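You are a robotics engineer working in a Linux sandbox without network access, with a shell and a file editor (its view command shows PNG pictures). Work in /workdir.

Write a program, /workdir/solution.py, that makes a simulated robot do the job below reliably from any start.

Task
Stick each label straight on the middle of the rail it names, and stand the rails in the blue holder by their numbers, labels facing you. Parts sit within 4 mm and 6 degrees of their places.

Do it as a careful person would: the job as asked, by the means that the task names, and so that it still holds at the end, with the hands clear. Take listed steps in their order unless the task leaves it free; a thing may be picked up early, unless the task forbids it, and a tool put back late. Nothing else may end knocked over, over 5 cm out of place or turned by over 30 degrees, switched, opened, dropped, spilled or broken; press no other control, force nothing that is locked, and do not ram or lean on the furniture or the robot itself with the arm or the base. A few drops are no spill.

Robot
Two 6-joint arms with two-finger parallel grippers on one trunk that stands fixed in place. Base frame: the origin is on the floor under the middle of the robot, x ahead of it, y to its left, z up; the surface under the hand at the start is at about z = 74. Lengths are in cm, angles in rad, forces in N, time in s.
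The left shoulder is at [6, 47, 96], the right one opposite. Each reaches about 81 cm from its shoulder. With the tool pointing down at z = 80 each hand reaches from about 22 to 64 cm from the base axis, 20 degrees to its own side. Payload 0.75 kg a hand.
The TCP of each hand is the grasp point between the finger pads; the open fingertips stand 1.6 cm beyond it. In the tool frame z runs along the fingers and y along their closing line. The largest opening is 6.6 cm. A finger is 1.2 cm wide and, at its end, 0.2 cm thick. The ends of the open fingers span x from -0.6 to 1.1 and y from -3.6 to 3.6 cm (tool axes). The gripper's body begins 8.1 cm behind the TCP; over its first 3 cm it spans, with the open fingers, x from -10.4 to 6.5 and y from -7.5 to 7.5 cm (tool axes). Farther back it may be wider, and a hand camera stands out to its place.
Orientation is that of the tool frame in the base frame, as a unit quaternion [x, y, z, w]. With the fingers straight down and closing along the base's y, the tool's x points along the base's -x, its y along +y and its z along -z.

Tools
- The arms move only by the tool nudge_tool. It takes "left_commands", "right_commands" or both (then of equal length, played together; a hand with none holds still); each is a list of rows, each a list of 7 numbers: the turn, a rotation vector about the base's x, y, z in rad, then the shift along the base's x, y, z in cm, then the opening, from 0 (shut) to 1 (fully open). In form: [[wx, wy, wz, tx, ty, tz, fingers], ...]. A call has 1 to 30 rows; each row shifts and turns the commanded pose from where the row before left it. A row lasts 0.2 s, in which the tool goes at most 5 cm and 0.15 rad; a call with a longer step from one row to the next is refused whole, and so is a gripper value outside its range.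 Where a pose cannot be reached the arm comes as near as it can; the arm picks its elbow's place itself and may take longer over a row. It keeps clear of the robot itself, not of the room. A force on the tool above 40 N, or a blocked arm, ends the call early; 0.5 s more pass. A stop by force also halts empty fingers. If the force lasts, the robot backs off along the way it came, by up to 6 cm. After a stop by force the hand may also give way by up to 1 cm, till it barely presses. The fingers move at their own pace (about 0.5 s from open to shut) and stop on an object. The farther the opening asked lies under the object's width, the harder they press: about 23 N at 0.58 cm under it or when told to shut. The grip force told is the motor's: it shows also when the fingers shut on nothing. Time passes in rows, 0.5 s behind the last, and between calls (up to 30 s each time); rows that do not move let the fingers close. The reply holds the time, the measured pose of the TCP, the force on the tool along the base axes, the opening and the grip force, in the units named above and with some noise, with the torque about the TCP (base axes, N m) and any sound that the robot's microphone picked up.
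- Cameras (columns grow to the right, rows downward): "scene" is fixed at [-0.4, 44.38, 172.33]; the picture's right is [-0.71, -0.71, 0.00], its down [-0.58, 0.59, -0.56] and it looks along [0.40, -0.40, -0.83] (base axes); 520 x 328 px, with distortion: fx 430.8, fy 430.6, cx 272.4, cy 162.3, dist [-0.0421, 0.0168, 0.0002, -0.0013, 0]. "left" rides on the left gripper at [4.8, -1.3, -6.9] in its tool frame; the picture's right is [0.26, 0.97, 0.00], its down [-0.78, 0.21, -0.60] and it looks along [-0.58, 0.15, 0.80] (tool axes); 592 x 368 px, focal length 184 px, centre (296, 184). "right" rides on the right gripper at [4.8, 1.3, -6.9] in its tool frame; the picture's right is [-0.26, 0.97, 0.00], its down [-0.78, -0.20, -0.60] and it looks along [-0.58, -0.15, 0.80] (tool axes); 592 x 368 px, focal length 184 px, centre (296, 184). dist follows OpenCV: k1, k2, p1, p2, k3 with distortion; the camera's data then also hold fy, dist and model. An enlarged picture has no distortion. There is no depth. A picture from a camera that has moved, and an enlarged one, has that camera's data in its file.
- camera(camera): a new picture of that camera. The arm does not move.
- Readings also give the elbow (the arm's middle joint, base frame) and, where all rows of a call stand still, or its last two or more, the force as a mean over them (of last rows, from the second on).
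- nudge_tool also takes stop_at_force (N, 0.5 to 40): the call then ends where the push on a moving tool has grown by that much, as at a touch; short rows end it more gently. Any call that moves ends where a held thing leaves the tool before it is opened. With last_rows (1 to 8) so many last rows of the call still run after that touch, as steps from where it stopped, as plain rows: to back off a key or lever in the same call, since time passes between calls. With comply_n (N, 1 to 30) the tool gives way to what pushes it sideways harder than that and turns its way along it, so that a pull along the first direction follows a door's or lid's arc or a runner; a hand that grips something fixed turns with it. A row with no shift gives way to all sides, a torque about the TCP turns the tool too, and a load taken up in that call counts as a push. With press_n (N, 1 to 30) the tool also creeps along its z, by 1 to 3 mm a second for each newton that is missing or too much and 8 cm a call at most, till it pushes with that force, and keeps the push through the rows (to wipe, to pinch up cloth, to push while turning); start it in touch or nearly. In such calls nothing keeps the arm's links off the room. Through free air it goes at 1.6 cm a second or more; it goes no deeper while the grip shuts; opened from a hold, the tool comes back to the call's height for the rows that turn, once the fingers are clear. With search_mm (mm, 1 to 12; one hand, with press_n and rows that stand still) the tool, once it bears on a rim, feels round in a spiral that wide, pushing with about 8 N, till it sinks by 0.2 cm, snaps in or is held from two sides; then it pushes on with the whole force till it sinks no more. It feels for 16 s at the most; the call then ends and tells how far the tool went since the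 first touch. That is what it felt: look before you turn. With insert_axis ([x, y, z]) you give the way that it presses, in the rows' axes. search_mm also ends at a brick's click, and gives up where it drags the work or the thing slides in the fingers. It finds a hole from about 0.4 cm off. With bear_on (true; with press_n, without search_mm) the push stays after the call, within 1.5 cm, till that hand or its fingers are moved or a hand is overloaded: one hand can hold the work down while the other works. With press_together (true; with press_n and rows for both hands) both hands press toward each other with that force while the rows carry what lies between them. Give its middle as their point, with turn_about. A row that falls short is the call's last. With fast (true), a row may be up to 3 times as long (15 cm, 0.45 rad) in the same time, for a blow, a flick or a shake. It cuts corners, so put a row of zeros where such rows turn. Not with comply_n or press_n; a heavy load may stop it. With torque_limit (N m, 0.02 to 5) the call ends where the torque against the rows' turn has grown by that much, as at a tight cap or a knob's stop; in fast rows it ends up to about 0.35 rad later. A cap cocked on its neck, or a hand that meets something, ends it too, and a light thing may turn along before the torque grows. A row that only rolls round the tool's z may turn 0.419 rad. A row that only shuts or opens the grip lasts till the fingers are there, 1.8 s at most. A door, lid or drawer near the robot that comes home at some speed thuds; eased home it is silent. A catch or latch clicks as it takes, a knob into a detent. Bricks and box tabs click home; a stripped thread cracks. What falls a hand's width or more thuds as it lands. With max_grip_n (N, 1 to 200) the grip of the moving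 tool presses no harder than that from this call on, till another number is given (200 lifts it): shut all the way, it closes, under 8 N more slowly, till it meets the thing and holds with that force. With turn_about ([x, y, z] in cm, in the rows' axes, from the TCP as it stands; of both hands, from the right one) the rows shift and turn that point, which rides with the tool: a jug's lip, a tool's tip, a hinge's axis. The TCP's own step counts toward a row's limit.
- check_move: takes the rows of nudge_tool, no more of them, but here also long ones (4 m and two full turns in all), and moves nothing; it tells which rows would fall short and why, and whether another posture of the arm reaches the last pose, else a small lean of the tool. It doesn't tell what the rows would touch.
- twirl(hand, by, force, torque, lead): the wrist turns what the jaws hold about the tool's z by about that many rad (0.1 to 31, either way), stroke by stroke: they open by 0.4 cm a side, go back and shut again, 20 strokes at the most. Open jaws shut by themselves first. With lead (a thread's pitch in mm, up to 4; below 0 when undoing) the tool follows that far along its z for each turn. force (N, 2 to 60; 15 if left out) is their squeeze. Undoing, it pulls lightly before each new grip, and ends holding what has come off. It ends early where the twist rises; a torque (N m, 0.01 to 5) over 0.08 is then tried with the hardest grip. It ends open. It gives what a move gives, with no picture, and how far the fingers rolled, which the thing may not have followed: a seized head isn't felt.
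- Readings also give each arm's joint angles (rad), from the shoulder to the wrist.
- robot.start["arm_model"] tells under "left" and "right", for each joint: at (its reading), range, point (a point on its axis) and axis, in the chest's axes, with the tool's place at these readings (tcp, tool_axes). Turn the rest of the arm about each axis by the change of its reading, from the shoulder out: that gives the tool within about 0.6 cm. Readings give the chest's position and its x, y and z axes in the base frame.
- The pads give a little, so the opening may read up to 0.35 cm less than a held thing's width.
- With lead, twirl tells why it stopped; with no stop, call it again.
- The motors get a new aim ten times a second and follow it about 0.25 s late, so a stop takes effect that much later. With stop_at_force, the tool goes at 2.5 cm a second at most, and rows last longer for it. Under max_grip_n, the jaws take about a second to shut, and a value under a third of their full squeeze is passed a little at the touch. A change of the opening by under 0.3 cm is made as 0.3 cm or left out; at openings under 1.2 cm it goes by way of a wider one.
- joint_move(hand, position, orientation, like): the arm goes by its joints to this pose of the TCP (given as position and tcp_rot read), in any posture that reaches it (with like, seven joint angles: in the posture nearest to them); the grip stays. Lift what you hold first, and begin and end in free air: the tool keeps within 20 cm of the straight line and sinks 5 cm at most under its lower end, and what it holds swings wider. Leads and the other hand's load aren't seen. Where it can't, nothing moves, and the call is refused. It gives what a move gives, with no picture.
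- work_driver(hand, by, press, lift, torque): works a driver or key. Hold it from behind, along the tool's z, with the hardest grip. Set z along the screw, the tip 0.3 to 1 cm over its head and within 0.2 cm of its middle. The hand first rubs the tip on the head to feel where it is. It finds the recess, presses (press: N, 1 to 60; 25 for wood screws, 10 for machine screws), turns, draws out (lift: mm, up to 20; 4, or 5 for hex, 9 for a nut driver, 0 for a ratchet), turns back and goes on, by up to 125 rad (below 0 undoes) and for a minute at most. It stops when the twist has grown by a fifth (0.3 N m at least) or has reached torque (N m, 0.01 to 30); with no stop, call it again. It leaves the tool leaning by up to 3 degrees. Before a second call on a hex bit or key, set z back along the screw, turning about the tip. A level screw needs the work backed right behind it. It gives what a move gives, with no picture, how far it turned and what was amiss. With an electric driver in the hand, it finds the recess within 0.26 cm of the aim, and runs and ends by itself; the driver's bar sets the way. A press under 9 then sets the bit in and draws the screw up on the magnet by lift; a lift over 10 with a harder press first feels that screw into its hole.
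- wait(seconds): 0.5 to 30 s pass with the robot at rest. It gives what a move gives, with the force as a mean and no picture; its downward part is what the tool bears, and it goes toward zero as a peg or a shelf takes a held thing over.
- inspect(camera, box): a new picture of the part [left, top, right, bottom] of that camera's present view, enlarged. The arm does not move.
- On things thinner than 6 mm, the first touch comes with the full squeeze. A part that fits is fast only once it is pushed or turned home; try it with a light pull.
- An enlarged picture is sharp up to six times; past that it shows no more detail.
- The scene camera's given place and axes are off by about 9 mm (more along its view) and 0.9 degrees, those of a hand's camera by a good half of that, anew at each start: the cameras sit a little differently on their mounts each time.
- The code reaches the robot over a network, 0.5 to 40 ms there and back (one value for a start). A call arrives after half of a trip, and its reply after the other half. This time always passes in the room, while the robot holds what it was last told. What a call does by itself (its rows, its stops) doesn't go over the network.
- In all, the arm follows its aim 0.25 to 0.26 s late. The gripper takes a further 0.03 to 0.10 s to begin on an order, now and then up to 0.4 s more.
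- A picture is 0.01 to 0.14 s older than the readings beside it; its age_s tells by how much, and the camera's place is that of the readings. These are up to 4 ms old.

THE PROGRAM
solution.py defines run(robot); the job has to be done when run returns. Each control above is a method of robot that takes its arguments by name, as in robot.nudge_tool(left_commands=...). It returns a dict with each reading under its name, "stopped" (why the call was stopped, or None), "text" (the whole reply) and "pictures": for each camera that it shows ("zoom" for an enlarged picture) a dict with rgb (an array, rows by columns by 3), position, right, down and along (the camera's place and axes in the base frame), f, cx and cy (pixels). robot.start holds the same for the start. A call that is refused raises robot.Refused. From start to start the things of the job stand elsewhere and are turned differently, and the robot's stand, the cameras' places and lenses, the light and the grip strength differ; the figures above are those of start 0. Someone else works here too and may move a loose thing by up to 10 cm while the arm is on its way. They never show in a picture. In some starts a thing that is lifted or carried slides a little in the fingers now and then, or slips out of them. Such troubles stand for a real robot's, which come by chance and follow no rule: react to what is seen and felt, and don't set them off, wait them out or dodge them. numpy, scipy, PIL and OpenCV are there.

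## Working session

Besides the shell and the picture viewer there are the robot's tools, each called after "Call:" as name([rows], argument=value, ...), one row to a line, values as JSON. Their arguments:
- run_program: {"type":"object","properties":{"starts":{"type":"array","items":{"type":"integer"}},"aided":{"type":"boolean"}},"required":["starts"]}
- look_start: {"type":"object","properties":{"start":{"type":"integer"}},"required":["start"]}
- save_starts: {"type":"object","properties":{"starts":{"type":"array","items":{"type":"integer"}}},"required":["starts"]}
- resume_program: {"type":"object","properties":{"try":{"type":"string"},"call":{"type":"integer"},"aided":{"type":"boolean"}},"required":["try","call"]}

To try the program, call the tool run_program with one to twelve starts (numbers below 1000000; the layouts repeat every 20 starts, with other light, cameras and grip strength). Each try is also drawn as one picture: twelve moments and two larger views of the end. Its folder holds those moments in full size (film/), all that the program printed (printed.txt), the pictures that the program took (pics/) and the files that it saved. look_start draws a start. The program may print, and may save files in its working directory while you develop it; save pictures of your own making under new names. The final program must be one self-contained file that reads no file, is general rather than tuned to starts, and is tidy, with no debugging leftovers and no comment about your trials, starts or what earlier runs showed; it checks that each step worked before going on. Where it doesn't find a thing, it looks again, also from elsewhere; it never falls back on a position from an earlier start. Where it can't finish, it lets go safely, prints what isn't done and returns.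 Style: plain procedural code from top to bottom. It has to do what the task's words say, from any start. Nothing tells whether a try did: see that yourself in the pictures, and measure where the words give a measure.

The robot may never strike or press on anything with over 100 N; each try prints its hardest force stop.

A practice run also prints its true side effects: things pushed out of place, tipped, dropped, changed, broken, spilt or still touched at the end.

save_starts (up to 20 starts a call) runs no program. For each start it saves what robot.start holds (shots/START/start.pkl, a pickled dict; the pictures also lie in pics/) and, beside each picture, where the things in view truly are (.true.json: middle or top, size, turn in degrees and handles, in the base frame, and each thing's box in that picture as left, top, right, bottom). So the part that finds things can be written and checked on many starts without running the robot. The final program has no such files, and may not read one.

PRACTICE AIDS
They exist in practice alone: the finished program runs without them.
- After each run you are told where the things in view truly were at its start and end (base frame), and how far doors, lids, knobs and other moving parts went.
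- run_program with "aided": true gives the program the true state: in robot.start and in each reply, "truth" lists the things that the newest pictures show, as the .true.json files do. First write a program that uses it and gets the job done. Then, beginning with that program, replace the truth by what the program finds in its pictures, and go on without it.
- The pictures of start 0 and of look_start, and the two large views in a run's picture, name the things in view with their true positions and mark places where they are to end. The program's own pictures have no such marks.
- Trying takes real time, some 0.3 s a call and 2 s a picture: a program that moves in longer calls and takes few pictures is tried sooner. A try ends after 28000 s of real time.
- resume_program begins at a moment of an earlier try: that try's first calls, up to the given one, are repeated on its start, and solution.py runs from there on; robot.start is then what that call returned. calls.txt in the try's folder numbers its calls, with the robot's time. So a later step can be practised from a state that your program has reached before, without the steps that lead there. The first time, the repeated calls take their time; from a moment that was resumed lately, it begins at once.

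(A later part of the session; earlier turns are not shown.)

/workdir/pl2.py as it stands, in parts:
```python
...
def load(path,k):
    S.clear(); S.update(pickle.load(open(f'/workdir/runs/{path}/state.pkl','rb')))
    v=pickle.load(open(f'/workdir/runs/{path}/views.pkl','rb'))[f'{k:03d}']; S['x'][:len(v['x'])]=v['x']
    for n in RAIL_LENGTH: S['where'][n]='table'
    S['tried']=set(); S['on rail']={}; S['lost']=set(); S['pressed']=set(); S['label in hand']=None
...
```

View /workdir/o.png

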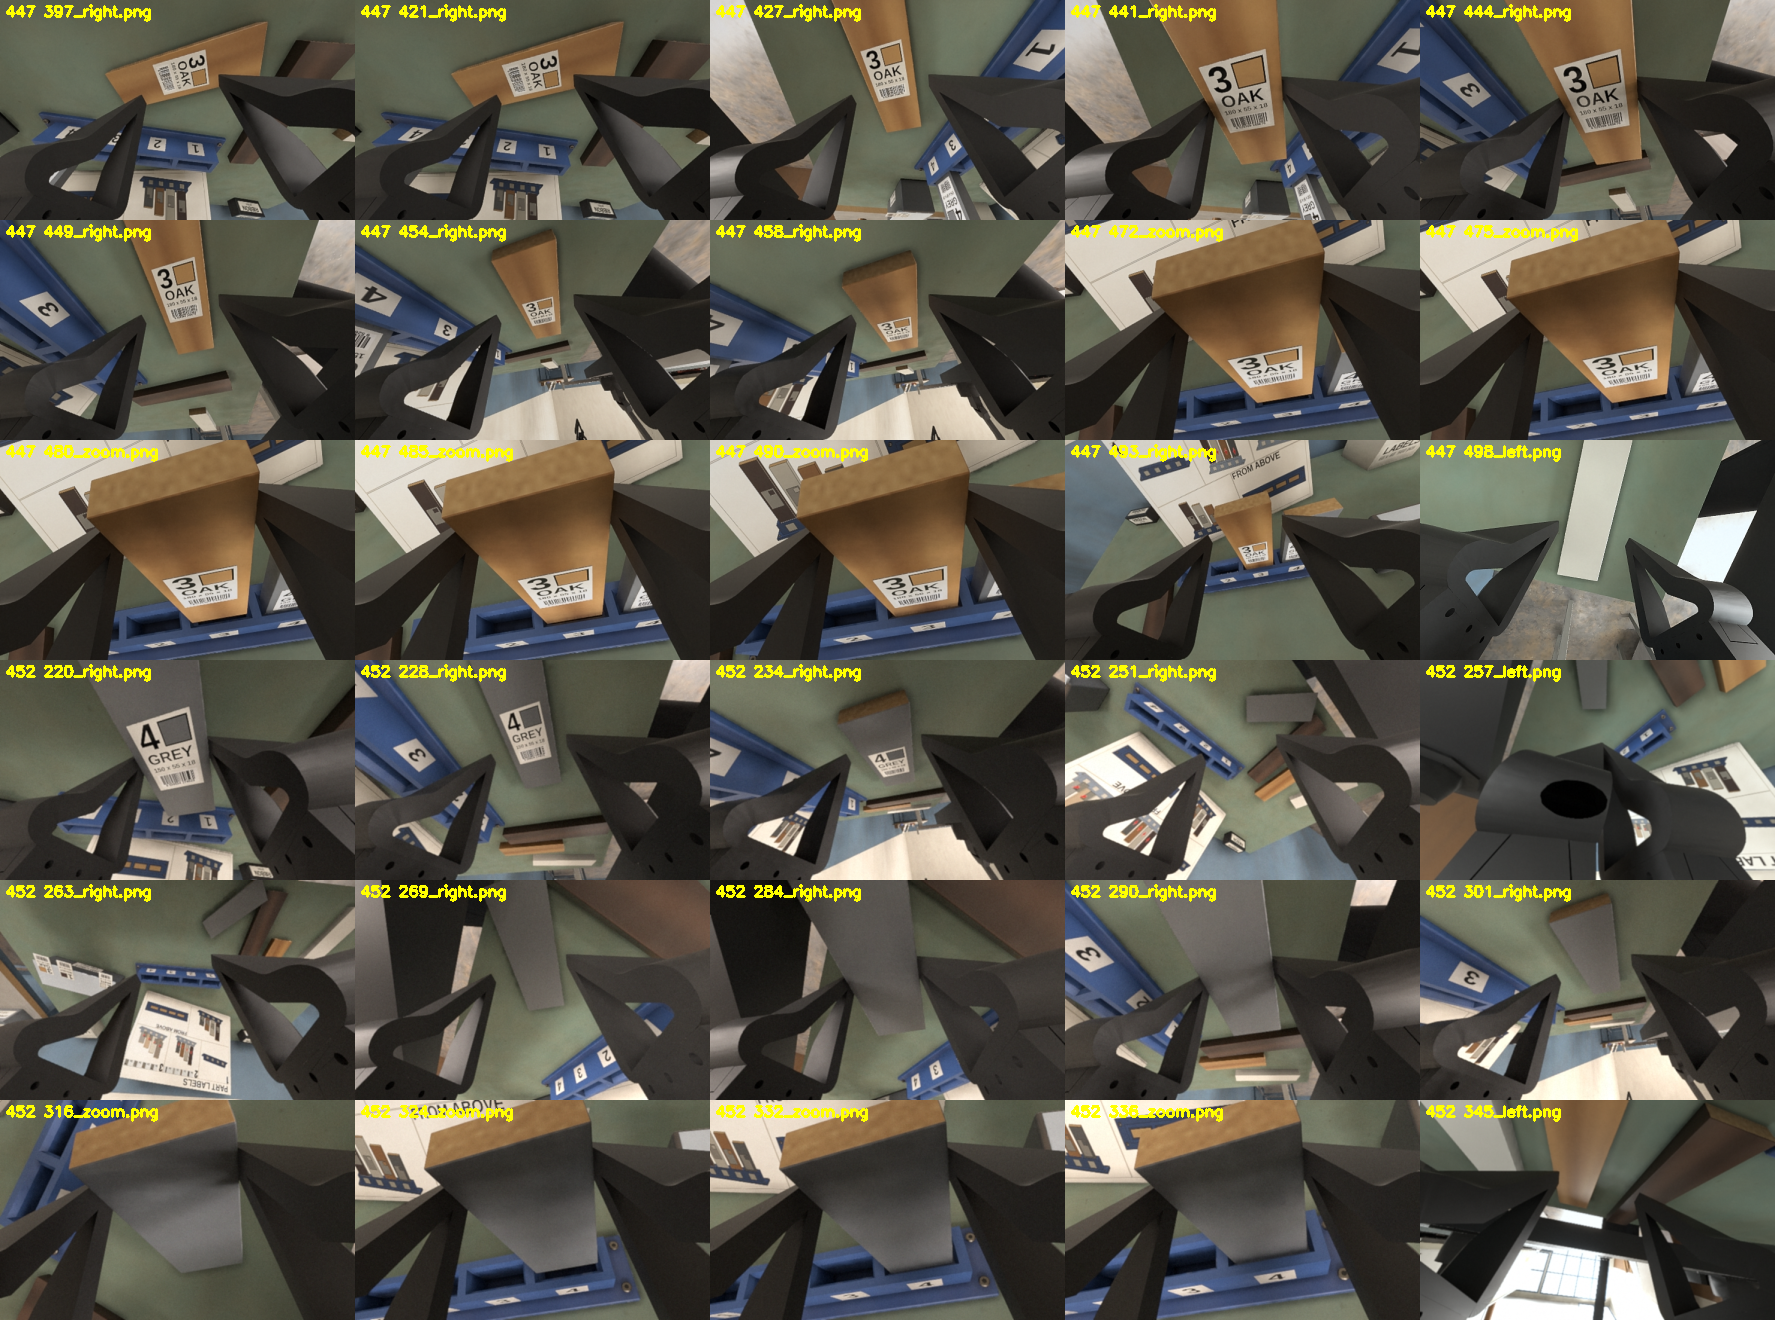

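```bash
cd /workdir && cat src/g_rails.py src/i_job.py
```

```text
# ---------------------------------------------------------------- handling the rails

def check_place(hand, name, planned):
    """Measure a thing that the hand is about to work on; it has to be where the plan has it."""
    here = tool_pose(hand)
    seen = sight(look(hand), name)
    if not seen:
        slide(hand, shift(z=3) @ here, within=None)
        search(name, [hand] + [other for other in HANDS if other != hand])
    off = difference(planned, place(name))
    say("check", name, off[[0, 1, 5]].round(2), seen)  # DEV
    if S["where"][name] != "table" or norm(off[:2]) > 1.5 or norm(off[3:]) > 0.12:
        raise Trouble(f"the {name} is not where it was")
    if not seen:
        take_turn(hand)
        travel(hand, here, 0.15)


def grips(hand, name):
    """Whether the rail is between the fingers; if not, it has to be looked for."""
    if abs(gap(hand) - RAIL_WIDTH) < 0.35:
        return True
    if S["where"][name] == hand:
        set_place(name, pose(name))
        S["fallen"].add(name)
    S["lost"].add(name)
    return False


def check_grip(hand, name):
    if not grips(hand, name):
        raise Trouble(f"the {name} rail is not in the fingers")


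def mask_held(view, name):
    cover(view, view["hidden"], apply(inv(mount(view["hand"])) @ in_hand(), corners(shape(name)[0][1])), 2)
    return view


def sight_held(hand, name, box=None):
    """Measure how the rail lies in the hand; returns the picture, or None if it doesn't show that."""
    for part in (box, None):
        check_grip(hand, name)
        view = look(hand, part)
        for scale, share in ((1, 0.86), (4, 0.75), (1, 0.6)):
            add_unknown("slip", value("slip") * (0, 1, 1, 1, 0, 0),
                        (0.05, 0.25 * scale, 0.15 * scale, 0.04 * scale, 0.01, 0.01))
            if measure(view, in_sight(view, name, pose(name), model_of(name)),
                       lambda x: inv(mount(hand, x)) @ in_hand(x), ["slip", hand + " camera"], view["hidden"],
                       least=(40, share)):
                say("slip", value("slip").round(2))  # DEV
                return view
        say("held rail not measured")  # DEV
        set_grip(hand, 0)
    check_grip(hand, name)
    return None


def check_held(hand, name, box=None):
    view = sight_held(hand, name, box)
    if view is None:
        raise Trouble(f"can't see how the {name} rail lies in the hand")
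    return view


def haul(hand, name, poses):
    """Take the held rail through poses."""
    if not slide(hand, *[T @ inv(in_hand()) for T in poses], step=2.0, within=None):
        raise Trouble(f"the {hand} arm was stopped with the {name} rail")


def take(hand, name, G):
    """Grip a lying rail across its width."""
    planned = place(name)
    take_turn(hand)
    set_grip(hand, FULL_GAP)
    travel(hand, UP @ planned @ G)
    check_place(hand, name, planned)
    slide(hand, shift(z=2.4) @ place(name) @ G, within=0.15)
    check_place(hand, name, place(name))
    if not creep(hand, place(name) @ G):
        raise Trouble(f"the fingers met something at the {name} rail")
    set_grip(hand, 0)
    show("shut", hand)  # DEV
    check_grip(hand, name)
    S["where"][name], S["grasp"], S["way"] = hand, G, [place(name)]
    add_unknown("slip", np.zeros(6), np.zeros(6))


def put_down(hand, name, T):
    """Lay the held rail at T, from over it, and let go."""
    sight_held(hand, name)
    slide(hand, shift(z=1.2) @ T @ inv(in_hand()), within=0.25)
    slide(hand, shift(z=0.05) @ T @ inv(in_hand()), step=1.0, within=None)
    check_grip(hand, name)
    set_place(name, pose(name))
    set_grip(hand, FULL_GAP)
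    S["fallen"].discard(name)
    slide(hand, UP @ tool_pose(hand), within=None)
    check_place(hand, name, place(name))


def put_back(hand, name):
    """Take a held rail back the way it came and let go of it."""
    check_grip(hand, name)
    nearest = 1 + np.argmin([norm(difference(pose(name), T) * (1, 1, 1, 15, 15, 15)) for T in S["way"][1:]])
    travel(hand, S["way"][nearest] @ inv(in_hand()))
    haul(hand, name, S["way"][nearest:0:-1])
    put_down(hand, name, S["way"][0])


def carry(name, hand, G, lift, goal):
    planned = place(name)
    take(hand, name, G)
    S["way"] += [place(name) @ inv(planned) @ T for T in lift]
    haul(hand, name, S["way"][1:])
    check_held(hand, name)
    S["tried"].add((name, *np.round(goal[:2, 3])))
    travel(hand, UP @ goal @ G)
    put_down(hand, name, goal)


def shove(name, hand, G, way):
    """Push a rail along the table, out of a tight spot."""
    planned = place(name)
    take_turn(hand)
    set_grip(hand, 4)
    travel(hand, UP @ planned @ G)
    check_place(hand, name, planned)
    set_grip(hand, 0)
    T = place(name)
    if creep(hand, T @ G):
        creep(hand, T @ way @ shift(*0.8 * unit(way[:3, 3])) @ G, 0.7)
        set_place(name, T @ way, (0.7, 0.7, 0.1))
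    slide(hand, UP @ tool_pose(hand), within=None)
    set_grip(hand, 4)
    check_place(hand, name, T @ way)


def sight_over_holder(hand, name):
    """Measure the held rail and the holder; False if the holder doesn't show."""
    view = check_held(hand, name, FINGER_BOX)
    seen = refine(mask_held(view, name), "holder")
    if not seen:
        doubt("holder")
        seen = refine(mask_held(look(hand), name), "holder")
    say("end", apply(inv(over_pocket(name, 0) @ shift(y=-RAIL_LENGTH[name] / 2)) @ pose(name), (0, -RAIL_LENGTH[name] / 2, 0)).round(2), S["reading"][hand + "_ft_force"])  # DEV
    return seen


def insert(hand, name):
    """Line the rail up over its pocket and lower it; where it catches on the rim, lift it and try
    again a little aside."""
    for x, z in ((0, 0), (0, 0), (0, 1), (0, -1), (1, 0), (-1, 0), (1, 1), (-1, -1), (1, -1), (-1, 1)):
        aside, seen = shift(0.45 * x, 0, 0.4 * z), False
        for height in (1.2, 0.7):
            slide(hand, over_pocket(name, height) @ aside @ inv(in_hand()), step=1.0, within=0.12 * height)
            seen |= sight_over_holder(hand, name)
        if not seen:
            S["lost"].add("holder")
            raise Trouble(f"the holder is not under the {name} rail")
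        for height in (0.45, 0.2, -0.05):
            slide(hand, over_pocket(name, height) @ aside @ inv(in_hand()), within=None)
        for depth in (0.9, 2.4, HOLDER_HEIGHT - POCKET_FLOOR):
            slide(hand, over_pocket(name, -depth) @ aside @ inv(in_hand()), step=1.0, within=None)
            sight_over_holder(hand, name)
            if over_pocket(name, 0)[2, 3] - pose(name)[2, 3] < 0.7 * depth - 0.15:
                break
        else:
            return
    raise Trouble(f"the {name} rail won't go into its pocket")


def stand(name, hand, G, twist, trail):
    """Take a rail by its top end, raise it and lower it into its pocket."""
    take(hand, name, G)
    poses = raising(name, place(name), twist, trail)
    S["way"] = poses + way_to_holder(name, poses[-1])
    haul(hand, name, S["way"][1:CLEAR_OF_TABLE + 1])
    check_held(hand, name, FINGER_BOX)
    haul(hand, name, S["way"][CLEAR_OF_TABLE + 1:-1])
    slide(hand, S["way"][-2] @ inv(in_hand()), step=1.0, within=0.5)
    haul(hand, name, S["way"][-1:])
    doubt("holder")
    sight_over_holder(hand, name)
    insert(hand, name)
    set_grip(hand, 6.3)
    S["where"][name] = "holder"
    slide(hand, tool_pose(hand) @ shift(z=-4), within=None)
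    if not is_standing(look(hand), name):
        S["lost"].add(name)
        raise Trouble(f"the {name} rail doesn't stand in its pocket")


# ---------------------------------------------------------------- the job

def make_room(name):
    """Take another rail out of the middle, where both hands reach; False if there is none to take."""
    for other in RAIL_LENGTH:
        if other != name and S["where"].get(other) == "table" and other not in S["lost"] and abs(value(other)[1]) < 15:
            if plan := plan_carry(other, lambda T: T[1, 3] > 20):
                say("carry", other, plan[0], plan[3][:2, 3].round(0), "aside")  # DEV
                carry(other, *plan)
                return True
    return False


def advance(name):
    """Take the next step with a rail: bring it to a place that suits, label it, or stand it."""
    if S["where"].get(name) in HANDS:
        return put_back(S["where"][name], name)
    for thing in (name, "holder"):
        if thing not in S["where"] or thing in S["lost"]:
            search(thing, ["right", "left"])
            return S["lost"].discard(thing)
    grasps = end_grasps(name)

    def stands_freely(T):
        return plan_standing(name, T, grasps, 0.3)

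    def stands(T):
        return plan_standing(name, T, grasps, -np.inf)

    def labels(T):
        return can_label(name, T)

    def pins(T):
        return can_pin(name, T) and labels(T)

    def suits_all(T):
        return pins(T) and stands_freely(T)

    if name in S["pressed"]:
        needs = [stands_freely, stands]
    else:
        needs = [labels] if name in S["on rail"] else [suits_all, pins, labels]
    for suits in needs:
        if suits is labels and name not in S["on rail"] and make_room(name):
            return
        T = next((T for T in directions(name, place(name)) if not leans(name) and suits(T)), None)
        if T is None:
            if plan := plan_carry(name, suits):
                say("carry", name, plan[0], plan[3][:2, 3].round(0))  # DEV
                return carry(name, *plan)
        elif name in S["pressed"]:
            say("raise", name, suits(T)[0], np.round(suits(T)[2:], 1))  # DEV
            return stand(name, *suits(T))
        elif name in S["on rail"]:
            return press_label(name)
        else:
            value(name)[2] = yaw_of(T[:2, 0])
            if S["label in hand"] != name:
                pick_label(name)
            stick_label(name)
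            return press_label(name)
    if plan := plan_shove(name):
        say("shove", name, plan[0], plan[2][:2, 3])  # DEV
        return shove(name, *plan)
    raise DeadEnd(f"no way to handle the {name} rail where it lies")


def recover():
    """After a setback: note a rail that has left the working hand, and get that hand up and free."""
    hand = S["working"]
    for name in held_by(hand):
        set_grip(hand, 0)
        if grips(hand, name):
            return
    empty = not (hand == "right" and S["label in hand"])
    if empty and gap(hand) > 1:
        set_grip(hand, min(gap(hand) + 1, FULL_GAP))
    path = line(hand, [tool_pose(hand), shift(z=3) @ tool_pose(hand)])
    if path:
        follow(hand, path)
    if empty:
        set_grip(hand, FULL_GAP)


def work():
    """Do the rails one by one, the short ones first, so that no finger works beside a taller one."""
    setbacks = dict.fromkeys(RAIL_LENGTH, 0)
    for _ in range(100):
        todo = [name for name in RAIL_LENGTH if S["where"].get(name) != "holder" or name in S["lost"]]
        todo = held_by(S["working"]) or [name for name in todo if S["label in hand"] in (name, None)]
        name = min(todo, key=lambda n: setbacks[n] // 6, default=None)
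        if name is None or setbacks[name] >= 24:
            return
        try:
            advance(name)
        except (Trouble, S["robot"].Refused) as trouble:
            if DEV.get("m", 0) > 10: return  # DEV
            say("SETBACK", trouble); mishap(name)  # DEV
            setbacks[name] += 6 if isinstance(trouble, DeadEnd) else 1
            recover()


def finish():
    """Set down what a hand may still hold, and take both hands out of the way."""
    for hand in sorted(HANDS, key=lambda h: h != S["working"]):
        if held_by(hand):
            play(hand, [[0, 0, 0, 0, 0, -1, 0]] * 30, stop_at_force=15)
            set_grip(hand, FULL_GAP)
            grips(hand, held_by(hand)[0])
            recover()
        if hand == "right" and S["label in hand"]:
            give_back_label()
        park(hand)


def run(robot):
    begin(robot)
    for steps in ((survey, study_labels, work), (finish,)):
        try:
            for step in steps:
                step()
        except (Trouble, robot.Refused) as trouble:
            print("Stopped:", trouble)
    for name in RAIL_LENGTH:
        if name not in S["on rail"]:
            print(f"Not done: the {name} rail has no label.")
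        elif name not in S["true"]:
            print(f"Not done: the label was not seen true on the middle of the {name} rail.")
        if S["where"].get(name) != "holder" or name in S["lost"]:
            print(f"Not done: the {name} rail is not in the holder.")
```

```bash
cd /workdir && cat src/f_plan.py; sed -n 225,380p src/c_things.py
```

```text
# ---------------------------------------------------------------- planning

UP = shift(z=5)
ENOUGH = 0.5        # the least clearance of a planned move that the cameras guide
TIPPING = range(0, 91, 10)      # degrees by which a rail is raised
CLEAR_OF_TABLE = 7              # at this one it hangs free, still leaning back so that it can't fall on its label

FREE_END = 2.0                  # the part of a label that is bent up to pinch it
HOLD = 0.9                      # how far it then reaches in between the fingers

# Moves with a label.  Each row: opening, pitch in degrees, and the y and z of the fingertip on its glue side.
OVER_RAIL = [(0, 60, -4, 9), (0, 50, 0.3, 5.4), (0, 50, 0.1, 4)]
PEELING_UP = (0, 50, -0.7, 3.4)
DRAWING_OFF = [(0.8, 50, -2.4, 0.8), (1.25, 50, -2.9, 0.5), (2.0, 50, -4.2, 0.6), (2.0, 50, -6.2, 1.5)]


def laying(z):
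    """The row that keeps the held label's far edge at its place while the fingertips sink to z."""
    return 0, 50, 0.022 * z ** 3 - 2.1, z


def laid(aim):
    """The row in which all but the held end of a label lies flat.  One that has to be aimed farther forward is
    held deeper, and so has to come lower."""
    return laying(np.clip(1.35 - aim[1, 3], 0.7, 1.15))


def pinning(aim):
    """The rows in which one finger leaves a laid label and the other comes down on it.  The first is drawn back
    less from a label that is held deep, which would come along."""
    less = np.clip(2 * aim[1, 3] - 0.7, 0, 0.6)
    return [(1.25, 50, -2.75, 0.2), (2.8, 85, less - 4.0, 0.3), (4.4, 98, less - 4.3, 0.7)]


def at_label(T, opening, pitch, y, z):
    """The tool at a label whose frame is T, with the fingers closing across the paper."""
    return T @ shift(0, y, z) @ pointing(np.pi / 2, rad(pitch), np.pi / 2) @ shift(*((0, opening / 2, 0) - TIP))


def in_steps(rows):
    """The move from the first row through the others, in steps so small that the arm keeps to it."""
    steps = []
    for a, b in zip(rows, rows[1:]):
        count = int(max(np.abs(np.subtract(b, a)) / (0.41, 6.1, 0.31, 0.31))) + 1
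        steps += [(0.4 * round(opening / 0.4), *rest) for opening, *rest in np.linspace(a, b, count + 1)[1:]]
    return steps


def picking(pitch, bolder=0, loose=False):
    """The way down behind a label's free end, under it and up till the end leans on the pad; the way in which
    the other finger closes in while that one stays, so that the label can't spring away; and the way off the
    liner.  The finger follows the end's arc: pushed lengthwise, the label would come loose."""
    c, s, wide = np.cos(rad(pitch)), np.sin(rad(pitch)), max(0.08 * (pitch - 35), 2.0)
    deep = min(0.56 / (c / s + 0.2), wide * c - 0.13)
    most, hold = (min(pitch - 25, 42), 0.95) if loose else (min(pitch - 20, 48), 0.7)

    def under(bend, hold):
        return FREE_END * (1 - np.cos(rad(bend))) - 3 + hold * c + bolder, FREE_END * np.sin(rad(bend)) - hold * s

    way_in = [(-3.5, 4.5), (-3.5, 0.5 - deep), (max(deep * c / s - 3.2, -2.92) + bolder, -deep)]
    way_in += [under(bend, hold) for bend in np.linspace(20, most - 2, 2 + (most > 40))]
    closing = [(opening, pitch, *under(most - 3 / 2 ** k, HOLD))            # the arm is slow to turn back
               for k, opening in enumerate(np.arange(wide - 0.4, 0.7, -0.4))]
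    way_out = [(-1.1, 2.4), (-0.5, 3.5), (0.3, 5), (0, 9)]
    return [(wide, pitch, *point) for point in way_in] + closing, [(0, pitch, *point) for point in way_out]


def plan_pick(name):
    """The best pitch for taking the rail's label, and by how much the arm falls short there."""
    T, obstacles, short = place("dispenser") @ S["on liner"][name], room(), {}
    for least, pitch in product((0.1, -0.7, -1.5), (55, 60, 65, 50, 70, 75, 80)):
        way_in, peeling = ([at_label(T, *row) for row in part] for part in picking(pitch))
        if (pitch not in short and passable("right", way_in, obstacles, picking(pitch)[0][0][0], least)
                and passable("right", peeling, obstacles, 0, least)):
            short[pitch] = shortfall("right", shift(x=-0.3) @ way_in) + 0.2 * ((name, pitch) in S["held back"])
            if short[pitch] == 0:
                break
    say("short", short)  # DEV
    return min(short.items(), key=lambda item: item[1], default=(None, np.inf))


def can_label(name, T):
    poses = [at_label(T @ ON_FACE, *row) for row in (OVER_RAIL[1], laying(1.3), (0, 50, -3.5, 1), (0, 100, -2.6, 1.2))]
    return passable("right", poses, room([name]), 2.0, ENOUGH, step=4)


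PINS = [shift(y=0.7) @ pointing(rad(aside - 90), rad(pitch), rad(roll)) @ shift(*-TIP)
        for pitch, aside, roll in product((45, 38, 50), (0, 25, -25, 50, -50), (90, -90))]


def ways_to_pin(name, T, least=1.0):
    """The ways in which the left fingertips come down on the label of a rail at T, facing the right hand."""
    obstacles = room([name])
    for G in T @ ON_FACE @ PINS:
        way = [shift(z=2.5) @ G @ shift(z=-4), shift(z=1.5) @ G, shift(z=0.5) @ G]
        if reach("left", G) is not None and passable("left", way, obstacles, 0, least, step=5):
            yield way


def can_pin(name, T):
    poses = [at_label(T @ ON_FACE, *row) for row in DRAWING_OFF[-2:]]
    return passable("right", poses, room([name]), 2.0, 0) and any(ways_to_pin(name, T))


def grasp_pose(along, pitch):
    """The tool in a rail's frame, across its width and leaning toward its lower end."""
    return shift(0, along, 0.45 * abs(np.cos(rad(pitch))) - 0.55) @ pointing(-np.pi / 2, rad(pitch)) @ shift(*-TIP)


def tipped(name, T, twist, trail, angle, fallen=False):
    """A rail that is tipped up from T over its lower end, while it turns by twist and is lifted; or where it
    would come to lie if it fell from there.  With trail, that end trails along the table toward the hand."""
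    hinge = shift(0, -RAIL_LENGTH[name] / 2, -RAIL_THICKNESS / 2)
    foot = (T @ hinge @ shift(y=trail * RAIL_LENGTH[name] * (1 - np.cos(rad(angle))))
            @ about_z(twist * (angle / 90) ** (1 + trail)))
    if fallen:
        return foot @ inv(hinge)
    return shift(z=0.25 * min(angle / 20, 1) + max(angle - 50, 0) / 10) @ foot @ about_x(rad(angle)) @ inv(hinge)


def raising(name, T, twist, trail):
    return [tipped(name, T, twist, trail, angle) for angle in TIPPING]


def space_round(name, T, obstacles):
    """The room that a rail lying at T has beside and above it, and to the table's rim."""
    balls = np.vstack([rail_balls(name, T), rail_balls(name, UP @ T)])
    return min(room_around(balls, obstacles).min(), on_map("to rim", balls).min() - 1)


def over_pocket(name, height):
    """An upright rail with its lower end this high over the holder's top."""
    return shift(z=HOLDER_HEIGHT - POCKET_FLOOR + height) @ standing(name)


def way_to_holder(name, upright):
    """From upright on the table to over the pocket, coming in from the front."""
    over = over_pocket(name, 2.0)
    return [shift(z=over[2, 3] - upright[2, 3]) @ upright, over @ shift(z=4), over]


def end_grasps(name):
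    """The hands and grasps with which the rail can be put in its pocket."""
    found, obstacles = [], room([name])
    for hand, pitch in product(("right", "left"), (65, 55, 75, 85)):
        G = grasp_pose(RAIL_LENGTH[name] / 2 - 2.6, pitch)
        seated = standing(name) @ G
        if passable(hand, [over_pocket(name, 2.0) @ G, seated, seated @ shift(z=-4)], obstacles, 6.2, 0.1):
            found.append((hand, G))
    return found


def plan_standing(name, T, grasps, space):
    """Hand, grasp, twist and trail that take a rail lying at T to its pocket; None if there are none.
    As it leaves the table it leans over a place with so much space round it."""
    obstacles, total = room([name]), wrap(value("holder")[2] - yaw_of(T[:2, 0]))
    for hand, G in grasps:
        if not passable(hand, [UP @ T @ G, T @ G], obstacles, FULL_GAP, ENOUGH):
            continue
        load = rail_balls(name, inv(G))
        for trail, twist in product((0, 0.5, 1), (total, total / 2, 0)):
            if space_round(name, tipped(name, T, twist, trail, TIPPING[CLEAR_OF_TABLE], fallen=True), obstacles) < space:
                continue
            poses = raising(name, T, twist, trail)
            if passable(hand, [R @ G for R in poses + way_to_holder(name, poses[-1])], obstacles, RAIL_WIDTH, 0.4, load, 4):
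                return hand, G, twist, trail
    return None


CARRY_GRASPS = [about_z(half_turn) @ grasp_pose(along, pitch)
                for along, pitch in sorted(product((0, 2.5, -2.5, 4, -4), (90, 75, 105, 60, 120)),
                                           key=lambda g: g[0] ** 2 + abs(g[1] - 90) / 3) for half_turn in (0, np.pi)]


def lifting(name, T, hand, G, obstacles, least):
    """Poses in which a hand lifts a rail from T, drawing it out first if need be; None if it can't."""
    if not passable(hand, [UP @ T @ G, T @ G], obstacles, FULL_GAP, least, step=5):
        return None
    least = min(0.2, room_around(rail_balls(name, T), obstacles).min() - 0.15)
    for out in (0, 2.5, -2.5, 5, -5, 10, -10):
        poses = [UP @ T] if out == 0 else [T @ shift(z=0.6), T @ shift(0, out, 0.6), UP @ T @ shift(y=out)]
        if passable(hand, [R @ G for R in [T] + poses], obstacles, RAIL_WIDTH, least, rail_balls(name, inv(G))):
            return poses
    return None


def empty_hands():
    return ("left",) if S["label in hand"] else HANDS


def ways_to_lift(name, T):
    """All the hands and grasps that lift a rail from T, the roomy ones first."""
    obstacles, found = room([name]), {}
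    for least, k, hand in product((0.85, 0.2), range(len(CARRY_GRASPS)), empty_hands()):
        if (hand, k) not in found and (poses := lifting(name, T, hand, CARRY_GRASPS[k], obstacles, least)):
            found[hand, k] = poses
    return [(hand, CARRY_GRASPS[k], poses) for (hand, k), poses in found.items()]


def free_places(name):
    """Places on the table not tried yet with room round the rail, the roomy ones before the holder first."""
    obstacles, found, handy = room([name]), [], place("holder") @ shift(y=-15)
    for x, y, yaw in product(range(22, 60, 2), range(-54, 40, 3), rad(range(0, 180, 15))):
        T = shift(x, y, value("table")[0] + RAIL_THICKNESS / 2) @ about_z(yaw)
        space = space_round(name, T, obstacles)
        if space > 1.2 and (name, x, y) not in S["tried"]:
            found.append((norm(T[:2, 3] - handy[:2, 3]) / 7 - min(space, 3.5), T))
    return [T @ about_z(half_turn) for _, T in sorted(found, key=lambda f: f[0]) for half_turn in (0, np.pi)]


def directions(name, T):
    """The frames that a rail at T may be given: a bare rail has no top end yet."""
    return [T] if name in S["on rail"] else [T, T @ about_z(np.pi)]


def plan_carry(name, suits):
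    """Hand, grasp, lift and goal of the next carry that brings a rail to a place that suits; None if there is none."""
    obstacles, places, goals = room([name]), free_places(name), []
    ways = ways_to_lift(name, place(name))
    nudge = shift(0.6, 0.6) @ about_z(0.05)

    def way_to(goal, ways):
        return next(((hand, G, poses, T) for hand, G, poses in ways for T in directions(name, goal)
                     if passable(hand, [UP @ T @ G, T @ G], obstacles, FULL_GAP, 0.85, step=5)), None)

    for T in places if ways else ():
        if all(suits(T @ N) for N in (np.eye(4), nudge, inv(nudge))):
            goals.append(T)
            if plan := way_to(T, ways):
                return plan
            if len(goals) == 25:
                break
    halfway = (plan for T in places if (plan := way_to(T, ways)))
    for plan in islice(halfway, 0, 600 if goals else 0, 7):
        onward = ways_to_lift(name, plan[3])
        if any(way_to(goal, onward) for goal in goals):
            return plan
    return None


def plan_shove(name):
    """Hand, tool pose and shift, both in the rail's frame, of a push with shut fingers after which a rail
    that lies in a tight spot can be lifted in more ways; None if there is none."""
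    T, obstacles, everything = place(name), room([name]), room()
    wanted = len(ways_to_lift(name, T)) + 3
    for length, direction in product((2.5, 5, 8), np.array([(1, 0, 0), (-1, 0, 0), (0, 1, 0), (0, -1, 0)])):
        way = shift(*length * direction)
        if space_round(name, T @ way, obstacles) < 0 or len(ways_to_lift(name, T @ way)) < wanted:
            continue
        for (apart, least), pitch, heading, roll, hand in product(((1.4, 0.5), (0.8, 0.1)), (90, 70, 55, 42),
                                                                  range(0, 360, 30), range(0, 360, 90), empty_hands()):
            G = shift(*-direction * (shape(name)[0][1] + apart)) @ pointing(*rad((heading, pitch, roll))) @ shift(*-TIP)
            if (passable(hand, [UP @ T @ G, T @ G], everything, 0, least)
                    and passable(hand, [T @ G, T @ way @ G, UP @ T @ way @ G], obstacles, 0, least)):
                return hand, G, way
    return None
        points = [(x, y, 0) for x in (8, 9, 10, 11) for y in (4, 5, 6, 7.5)]
    else:
        points = [(x, RAIL_LENGTH[name] / 2 - y, 0.9) for x in (-2, 0, 2) for y in (0.6, 1.4, 2.2, 3.5)]
    points = apply(T, np.r_[points, np.multiply(points, (1, -1, 1) if name in RAIL_LENGTH else (-1, 1, 1))])
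    C = camera_pose(view)
    seen = kinds_at(view, points[None])[0][~blocked(C[:3, 3], apply(C, points), boxes([name]), 0.3)]
    return coloured_like(name, seen).sum() >= 0.75 * (seen != KINDS.index("unseen")).sum()


def refine(view, name, fits=None):
    """Measure a thing near its known place; given a list, only put the fit in there."""
    def accept(fit):
        alike = looks_like(view, name, fit["pose"]) or (
            fits is None and fit["share"] > 0.85 and np.diag(fit["noise"])[:2].max() < 0.2 ** 2)
        if alike and fits is not None:
            fits.append(fit)
        return alike and fits is None

    hand, way = view["hand"], camera_pose(view)[:3, 3] - place(name)[:3, 3]
    model = in_sight(view, name, place(name), model_of(name) if fits is None else with_label(name))
    return norm(way) < np.clip(way[2] / 0.45, 25, 58) and measure(
        view, model, lambda x: inv(camera_pose(view, x)) @ place(name, x),
        [hand, hand + " camera", name, "table"], view["hidden"], least=(60, 0.62), accept=accept)


def look_alikes(view, name, T):
    """The poses at which a thing looks much as it does lying at T."""
    if name not in RAIL_LENGTH:
        return [T @ shift(k * (POCKET_PITCH if name == "holder" else LABEL_PITCH)) for k in (0, -1, 1)]
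    ray = camera_pose(view)[:3, 3] - T[:3, 3]
    return [shift(*ray / ray[2] * RAIL_LENGTH[name] / 2 * abs(np.sin(tilt))) @ T @ about_z(yaw) @ about_x(tilt)
            for yaw in ((0, np.pi) if name in S["on rail"] else (0,))
            for tilt in rad((0, 5, -5, 12, -12, 19, -19, 27, -27) if name in S["fallen"] else (0,))]


def discover(view, name):
    """Look for a thing anywhere in the picture; if it isn't where it was, forget its old place."""
    guess, hand, fits = spot(view, name), view["hand"], []
    if guess is None:
        return False
    known = S["where"].get(name) == "table" and name not in S["lost"]
    if known and name in RAIL_LENGTH and guess[:2, 0] @ place(name)[:2, 0] < 0:
        guess = guess @ about_z(np.pi)
    before = S["x"].copy(), S["P"].copy(), dict(S["index"]), dict(S["where"])
    for T in look_alikes(view, name, guess) + ([place(name)] if known else []):
        set_place(name, T, (0.7, 0.7, 0.04), leaning=T[2, 2] < 0.999)
        refine(view, name, fits)
    S["x"], S["P"], S["index"], S["where"] = before
    merit, fit = max(((f["count"] * f["share"], f) for f in fits), key=lambda pair: pair[0], default=(0, None))
    if fit is None or fit["share"] < 0.7:
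        return False
    finding = (lambda x: inv(camera_pose(view, x)) @ place(name, x), [hand, hand + " camera", name, "table"],
               fit["pose"], fit["noise"])
    if known and learn(*finding):
        S["merit"][name] = max(merit, S["merit"][name])
        return True
    T = camera_pose(view) @ fit["pose"]
    if known and merit < S["merit"][name] and (             # the holder is fixed, and nothing wanders far
            name == "holder" or fit["share"] < 0.8 or norm(T[:2, 3] - place(name)[:2, 3]) > 14):
        return False
    S["merit"][name] = merit
    set_place(name, T, (5, 5, 0.3), leaning=name in S["fallen"] and T[2, 3] > guess[2, 3] + 0.35)
    learn(*finding)
    return True


def is_standing(view, name):
    """Whether a rail is seen in its pocket, where it may lean a little."""
    foot = shift(y=-RAIL_LENGTH[name] / 2)
    model = moved(in_sight(view, name, standing(name), model_of(name)), inv(foot))
    eye = apply(inv(standing(name)), camera_pose(view)[:3, 3])
    if len(model) < 60 or norm(eye) > 35 or eye[2] < 0.2 * norm(eye):
        return False
    expected = inv(camera_pose(view)) @ standing(name) @ foot
    fit = search_edges(view, model, expected, np.diag(np.square((0.25, 0.2, 0.25, 0.03, 0.02, 0.015))), view["hidden"])
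    off = difference(expected, fit["pose"])
    return fit["count"] > 60 and fit["share"] > 0.82 and norm(off[:3]) < 1.2 and norm(off[3:]) < 0.17


def find(view, name):
    return (S["where"].get(name) == "table" and refine(view, name)) or discover(view, name)


def begin(robot):
    S.clear()
    S.update({"robot": robot, "reading": robot.start, "x": np.zeros(0), "P": np.zeros((0, 0)),
              "on liner": {k: label_slot(k) for k in range(4)}, "label in hand": None, "working": None, "pushed": 0,
              "to clutter": np.where(GRID[..., 0] < 50, 50 - GRID[..., 0], 0)})
    S.update({key: set() for key in ("lost", "fallen", "tried", "held back", "pressed", "true")})
    S.update({key: {} for key in ("index", "grip", "lead", "mount", "where", "merit", "on rail", "missed", "table tones")})
    add_unknown("table", [74.0], [0.15])
    for hand in HANDS:
        S["grip"][hand], S["lead"][hand] = 1.0, np.zeros(6)
        S["mount"][hand] = inv(forward(hand, joints(hand))) @ camera_frame(robot.start["pictures"][hand])
        S["table tones"][hand] = np.array([4.7, 0.1, 0.1])
        add_unknown(hand, np.zeros(8), [0.008, 0.012, 0.012, 0.03, 0.025, 0.05, 0.004, 0.006])
        add_unknown(hand + " camera", np.zeros(6), [0.3, 0.3, 0.7, 0.008, 0.008, 0.008])
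```

```bash
cd /workdir && cat src/a_base.py; python3 - <<'E'
import pickle,glob
d=pickle.load(open(sorted(glob.glob('/workdir/shots/*/start.pkl'))[0],'rb'))
print(d['arm_model']['right'])
E
```

```text
"""Label the four rails and stand them in the blue holder.

Lengths are in cm and poses are 4 x 4 matrices in the base frame.  The arms' readings are off by
some degrees, so one Kalman filter learns each arm's joint offsets and camera mount together with
the places of the things, from the edges that the hand cameras see.
"""
import re
from itertools import cycle, islice, permutations, product

import cv2
import numpy as np

S = {}          # the robot, its last readings and all that has been learnt so far
HANDS = ("left", "right")


class Trouble(Exception):
    """A step did not work."""


class DeadEnd(Trouble):
    """A step can't be taken as things stand."""


# ---------------------------------------------------------------- geometry

inv = np.linalg.inv
norm = np.linalg.norm
rad = np.radians


def unit(v):
    return np.array(v, float) / norm(v)


def wrap(angle):
    return (angle + np.pi) % (2 * np.pi) - np.pi


def turn(vector):
    return cv2.Rodrigues(np.array(vector, float))[0]


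def turn_vector(R):
    v = np.array([R[2, 1] - R[1, 2], R[0, 2] - R[2, 0], R[1, 0] - R[0, 1]]) / 2
    sine, cosine = norm(v), (np.trace(R) - 1) / 2
    if cosine < -0.99:
        return cv2.Rodrigues(R)[0].ravel()
    return v * (np.arctan2(sine, cosine) / sine if sine > 1e-9 else 1)


def frame(R=np.eye(3), p=(0, 0, 0)):
    T = np.eye(4)
    T[:3, :3], T[:3, 3] = R, p
    return T


def shift(x=0, y=0, z=0):
    return frame(p=(x, y, z))


def about_x(a):
    c, s = np.cos(a), np.sin(a)
    return np.array([[1, 0, 0, 0], [0, c, -s, 0], [0, s, c, 0], [0, 0, 0, 1.0]])


def about_y(a):
    c, s = np.cos(a), np.sin(a)
    return np.array([[c, 0, s, 0], [0, 1, 0, 0], [-s, 0, c, 0], [0, 0, 0, 1.0]])


def about_z(a):
    c, s = np.cos(a), np.sin(a)
    return np.array([[c, -s, 0, 0], [s, c, 0, 0], [0, 0, 1, 0], [0, 0, 0, 1.0]])


def apply(T, points):
    return np.asarray(points, float) @ T[:3, :3].T + T[:3, 3]


def small_move(d):
    return frame(turn(d[3:]), d[:3])


def difference(A, B):
    """The shift and turn, in the axes of A, that lead from A to B."""
    D = inv(A) @ B
    return np.r_[D[:3, 3], turn_vector(D[:3, :3])]


def between(A, B, share):
    return A @ small_move(difference(A, B) * share)


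def pointing(heading, pitch, roll=0):
    """Fingers along a heading, pitched below the level; at roll 0 the camera is underneath."""
    return about_z(heading) @ about_y(np.pi / 2 + pitch) @ about_z(roll)


def yaw_of(v):
    return np.arctan2(v[1], v[0])


# ---------------------------------------------------------------- the arms

SHOULDER = {"left": np.array([6.0, 47.0, 96.0]), "right": np.array([6.0, -47.0, 96.0])}
UPPER_ARM, ELBOW_BEND, FOREARM, HAND = 30.585, 0.19595, 30.0, 19.97
JOINT_RANGE = np.array([[-3.05, -1.81, 0.04, -3.05, -1.83, -3.05], [3.05, 1.22, 3.1, 3.05, 2.19, 3.05]])
FRICTION_LAG = np.array([0.0025, 0.012, 0.0065, 0.004, 0.005, 0.003])
FULL_GAP = 6.6
TIP = np.array([0.36, 0.0, 1.5])       # middle of the shut fingertips in the tool frame


def forward(hand, q):
    a, b = q[1] + ELBOW_BEND, q[1] + q[2]
    wrist = shift(UPPER_ARM * np.sin(a) + FOREARM * np.sin(b), 0, UPPER_ARM * np.cos(a) + FOREARM * np.cos(b))
    return (shift(*SHOULDER[hand]) @ about_z(q[0]) @ wrist @ about_y(b) @ about_z(q[3])
            @ about_y(q[4]) @ about_z(q[5]) @ shift(z=HAND))


def inverse(hand, T):
    """Joint angles with the elbow up and the wrist bent down; None where the arm is too short.
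    It is never quite stretched, or the elbow might snap through."""
    wrist = T[:3, 3] - HAND * T[:3, 2] - SHOULDER[hand]
    if not 2 < norm(wrist) < UPPER_ARM + FOREARM + 1:
        return None
    waist, lean, d = yaw_of(wrist), np.arccos(unit(wrist)[2]), min(norm(wrist), UPPER_ARM + FOREARM - 1.1)
    a = lean - np.arccos((UPPER_ARM ** 2 + d * d - FOREARM ** 2) / (2 * UPPER_ARM * d))
    b = lean + np.arccos((FOREARM ** 2 + d * d - UPPER_ARM ** 2) / (2 * FOREARM * d))
    M = (about_z(waist) @ about_y(b)).T[:3, :3] @ T[:3, :3]
    return np.array([waist, a - ELBOW_BEND, b - a + ELBOW_BEND, np.arctan2(M[1, 2], M[0, 2]),
                     np.arccos(np.clip(M[2, 2], -1, 1)), np.arctan2(M[2, 1], -M[2, 0])])


def joints(hand):
    q = np.array(S["reading"][hand + "_joint angles"])[[0, 1, 3, 4, 5, 6]]
    return q * [-1, 1, 1, -1, 1, -1] if hand == "left" else q


def gap(hand):
    return S["reading"][hand + "_finger_gap"]


def joint_errors(hand, q, x=None):
    """True minus read joint angles: fixed offsets, and a sag that grows with the reach."""
    e = value(hand, x)
    a, b = np.sin(q[1] + ELBOW_BEND), np.sin(q[1] + q[2])
    return e[:6] + [0, e[6] * (a + b - 1.2), e[7] * (b - 0.9), 0, 0, 0]


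def tool_pose(hand):
    q = joints(hand)
    return forward(hand, q + joint_errors(hand, q))


def joints_for(hand, T):
    """What the joints have to read for the tool to be truly at T; None if out of reach."""
    q = inverse(hand, T)
    if q is None:
        return None
    q = q - joint_errors(hand, q)
    return q if (q > JOINT_RANGE[0]).all() and (q < JOINT_RANGE[1]).all() else None


# ---------------------------------------------------------------- the filter

def add_unknown(name, mean, spread):
    """Enter an unknown in the filter, or forget what was known of it."""
    if name not in S["index"]:
        n = len(S["x"])
        S["index"][name] = slice(n, n + len(mean))
        S["x"], S["P"] = np.pad(S["x"], (0, len(mean))), np.pad(S["P"], (0, len(mean)))
    i = S["index"][name]
    S["x"][i] = mean
    S["P"][i, :] = S["P"][:, i] = 0
    S["P"][i, i] = np.diag(np.square(spread))


def value(name, x=None):
    return (S["x"] if x is None else x)[S["index"][name]]


def sensitivity(pose_of, names, x):
    """The pose that the state x stands for, and how it changes with the named unknowns."""
    T, H = pose_of(x), np.zeros((6, len(x)))
    for name in names:
        for k in range(S["index"][name].start, S["index"][name].stop):
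            nudged = x.copy()
            nudged[k] += 1e-4
            H[:, k] = difference(T, pose_of(nudged)) / 1e-4
    return T, H


def learn(pose_of, names, seen, noise):
    """An iterated Kalman update from a seen pose; one too far from the expected is left out."""
    x = S["x"]
    for _ in range(3):
        expected, H = sensitivity(pose_of, names, x)
        residual = difference(expected, seen) + H @ (x - S["x"])
        weight = inv(H @ S["P"] @ H.T + noise)
        gain = S["P"] @ H.T @ weight
        x = S["x"] + gain @ residual
    if not residual @ weight @ residual < 45:
        return False
    P = S["P"] - gain @ H @ S["P"]
    S["x"], S["P"] = x, (P + P.T) / 2
    return True


# ---------------------------------------------------------------- moving

def play(hand, rows, **options):
    for k in range(0, len(rows), 30):
        part = [[float(v) for v in row] for row in rows[k:k + 30]]
        S["reading"] = S["robot"].nudge_tool(**{hand + "_commands": part}, **options)
        if S["reading"]["stopped"]:
            stop_note(hand)  # DEV
            return False
    return True


def rows_through(hand, path):
    poses = [forward(hand, q) for q in path]
    return np.array([np.r_[turn_vector(B[:3, :3] @ A[:3, :3].T), B[:3, 3] - A[:3, 3], S["grip"][hand]]
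                     for A, B in zip(poses, poses[1:])])


def shortfall(hand, poses):
    """By how much the robot would fall short of the poses in order to keep clear of itself."""
    path = [joints_for(hand, T) for T in poses]
    if any(q is None for q in path):
        return np.inf
    rows = rows_through(hand, [*np.linspace(joints(hand), path[0], 9), *path[1:]])
    text = S["robot"].check_move(**{hand + "_commands": rows.tolist()})["text"]
    return max((float(cm) for row, cm in re.findall(r"row (\d+): [^;]*; short by ([\d.]+)", text) if int(row) >= 8),
               default=0)


def rows_along(hand, path, step=4.5):
    """Rows that follow a path of joint angles."""
    rows = []
    for q0, q1 in zip(path, path[1:]):
        for n in range(1, 200):
            part = rows_through(hand, np.linspace(q0, q1, n + 1))
            if (norm(part[:, :3], axis=1).max() < 0.14 and norm(part[:, 3:6], axis=1).max() < step
                    and np.abs(q1 - q0).max() / n < 0.2):
                break
        rows += list(part)
    return rows


def with_opening(hand, rows, opening):
    """The same move, with the fingers going to a new opening on the way."""
    change = opening / FULL_GAP - S["grip"][hand]
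    stages = max(1, int(abs(change) * FULL_GAP / 0.4))
    parts = -(-stages // len(rows))
    rows = np.repeat(np.array(rows) / parts, parts, axis=0)
    rows[:, 6] = S["grip"][hand] + change * np.ceil(np.arange(1, len(rows) + 1) * stages / len(rows)) / stages
    rows[:, 6], S["grip"][hand] = np.clip(rows[:, 6], 0, 1), opening / FULL_GAP
    return rows


def follow(hand, path, step=4.5, opening=None):
    """Lead the joints along a path; each one's command runs ahead by what friction holds back.
    What they fall short beyond that is made up for in the next move."""
    commands, last = [joints(hand) + S["lead"][hand]], joints(hand)
    for q in path:
        moves = np.abs(q - last) > 0.0016
        lead = 0.85 * FRICTION_LAG * np.sign(q - last) * moves
        last = np.where(moves, q, last)
        commands.append(last + lead)
    rows = rows_along(hand, commands, step)
    done = play(hand, rows if opening is None else with_opening(hand, rows, opening))
    S["lead"][hand] = np.clip(commands[-1] - joints(hand), -FRICTION_LAG, FRICTION_LAG) if done else np.zeros(6)
    return done


def settle(hand, q, within=0.1, tries=8):
    """Each move ends a little off by chance: try again till the tool is near enough."""
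    for k in range(tries):
        d = difference(forward(hand, joints(hand)), forward(hand, q))
        if norm(d[:3]) < within * (1 + k / tries) and norm(d[3:]) < 0.01 + within / 15:
            break
        if k > 1 and norm(d[:3]) > within + 1:
            raise Trouble(f"the {hand} arm is held back")
        follow(hand, [q])


def line(hand, poses, step=3.0):
    """Joint path on which the tool goes straight from pose to pose; None if it can't."""
    path = []
    for A, B in zip(poses, poses[1:]):
        d = difference(A, B)
        n = int(max(norm(d[:3]) / step, norm(d[3:]) / 0.12)) + 1
        path += [joints_for(hand, between(A, B, k / n)) for k in range(1, n + 1)]
    if any(q is None for q in path) or (len(path) > 1 and np.abs(np.diff(path, axis=0)).max() > 1):
        return None
    return path


def slide(hand, *poses, step=3.0, within=0.1, **options):
    """Go in straight lines through the poses, and settle on the last unless within is None."""
    path = line(hand, [tool_pose(hand), *poses], step)
    if path is None:
        raise Trouble(f"the {hand} arm can't reach")
    done = follow(hand, path, **options)
    if done and within:
        settle(hand, path[-1], within)
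    return done


def creep(hand, goal, step=0.35, slack=0.8):
    """Go straight to a pose in small steps, which the arm keeps to best; False if the tool is held back."""
    start = tool_pose(hand)
    count = int(norm(difference(start, goal)[:3]) / step) + 1
    for k in range(1, count + 1):
        T = between(start, goal, k / count)
        if not slide(hand, T, within=None) or norm(difference(tool_pose(hand), T)[:3]) > slack:
            return False
    return True


def press(hand, rows=(), **options):
    """Bear down, and keep that up through the rows."""
    play(hand, [[0] * 6 + [S["grip"][hand]]] * 6 + list(rows), press_n=4, insert_axis=[0, 0, -1], **options)
    show("dab", hand)  # DEV


def set_grip(hand, opening):
    S["grip"][hand] = opening / FULL_GAP
    play(hand, [[0] * 6 + [S["grip"][hand]]])
{'at': [0.94579, 0.47281, 0.0, 1.21021, 0.00105, 1.47742, 0.94073], 'range': [[-3.05433, 3.05433], [-1.81514, 1.22173], [0.0, 0.0], [0.03491, 3.10669], [-3.05433, 3.05433], [-1.8326, 2.19911], [-3.05433, 3.05433]], 'point': [[6.0, -47.0, -4.81], [6.0, -47.0, 0.0], [6.0, -47.0, 0.0], [17.1, -31.62, 24.0], [28.72, -15.51, 21.76], [34.54, -7.45, 20.64], [34.42, -7.6, 10.17]], 'axis': [[0.0, 0.0, 1.0], [-0.8109, 0.5851, 0.0], [0.0, 0.0, 0.0], [-0.8109, 0.5851, 0.0], [0.5815, 0.8058, -0.1119], [-0.8109, 0.5852, 0.001], [-0.0118, -0.0147, -0.9998]], 'slides': [False, False, False, False, False, False, False], 'tcp': [34.31, -7.74, 0.67], 'tool_axes': [[-0.9999, -0.0041, 0.0111], [-0.0043, 0.9999, -0.0147], [-0.011, -0.0147, -0.9998]]}
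```

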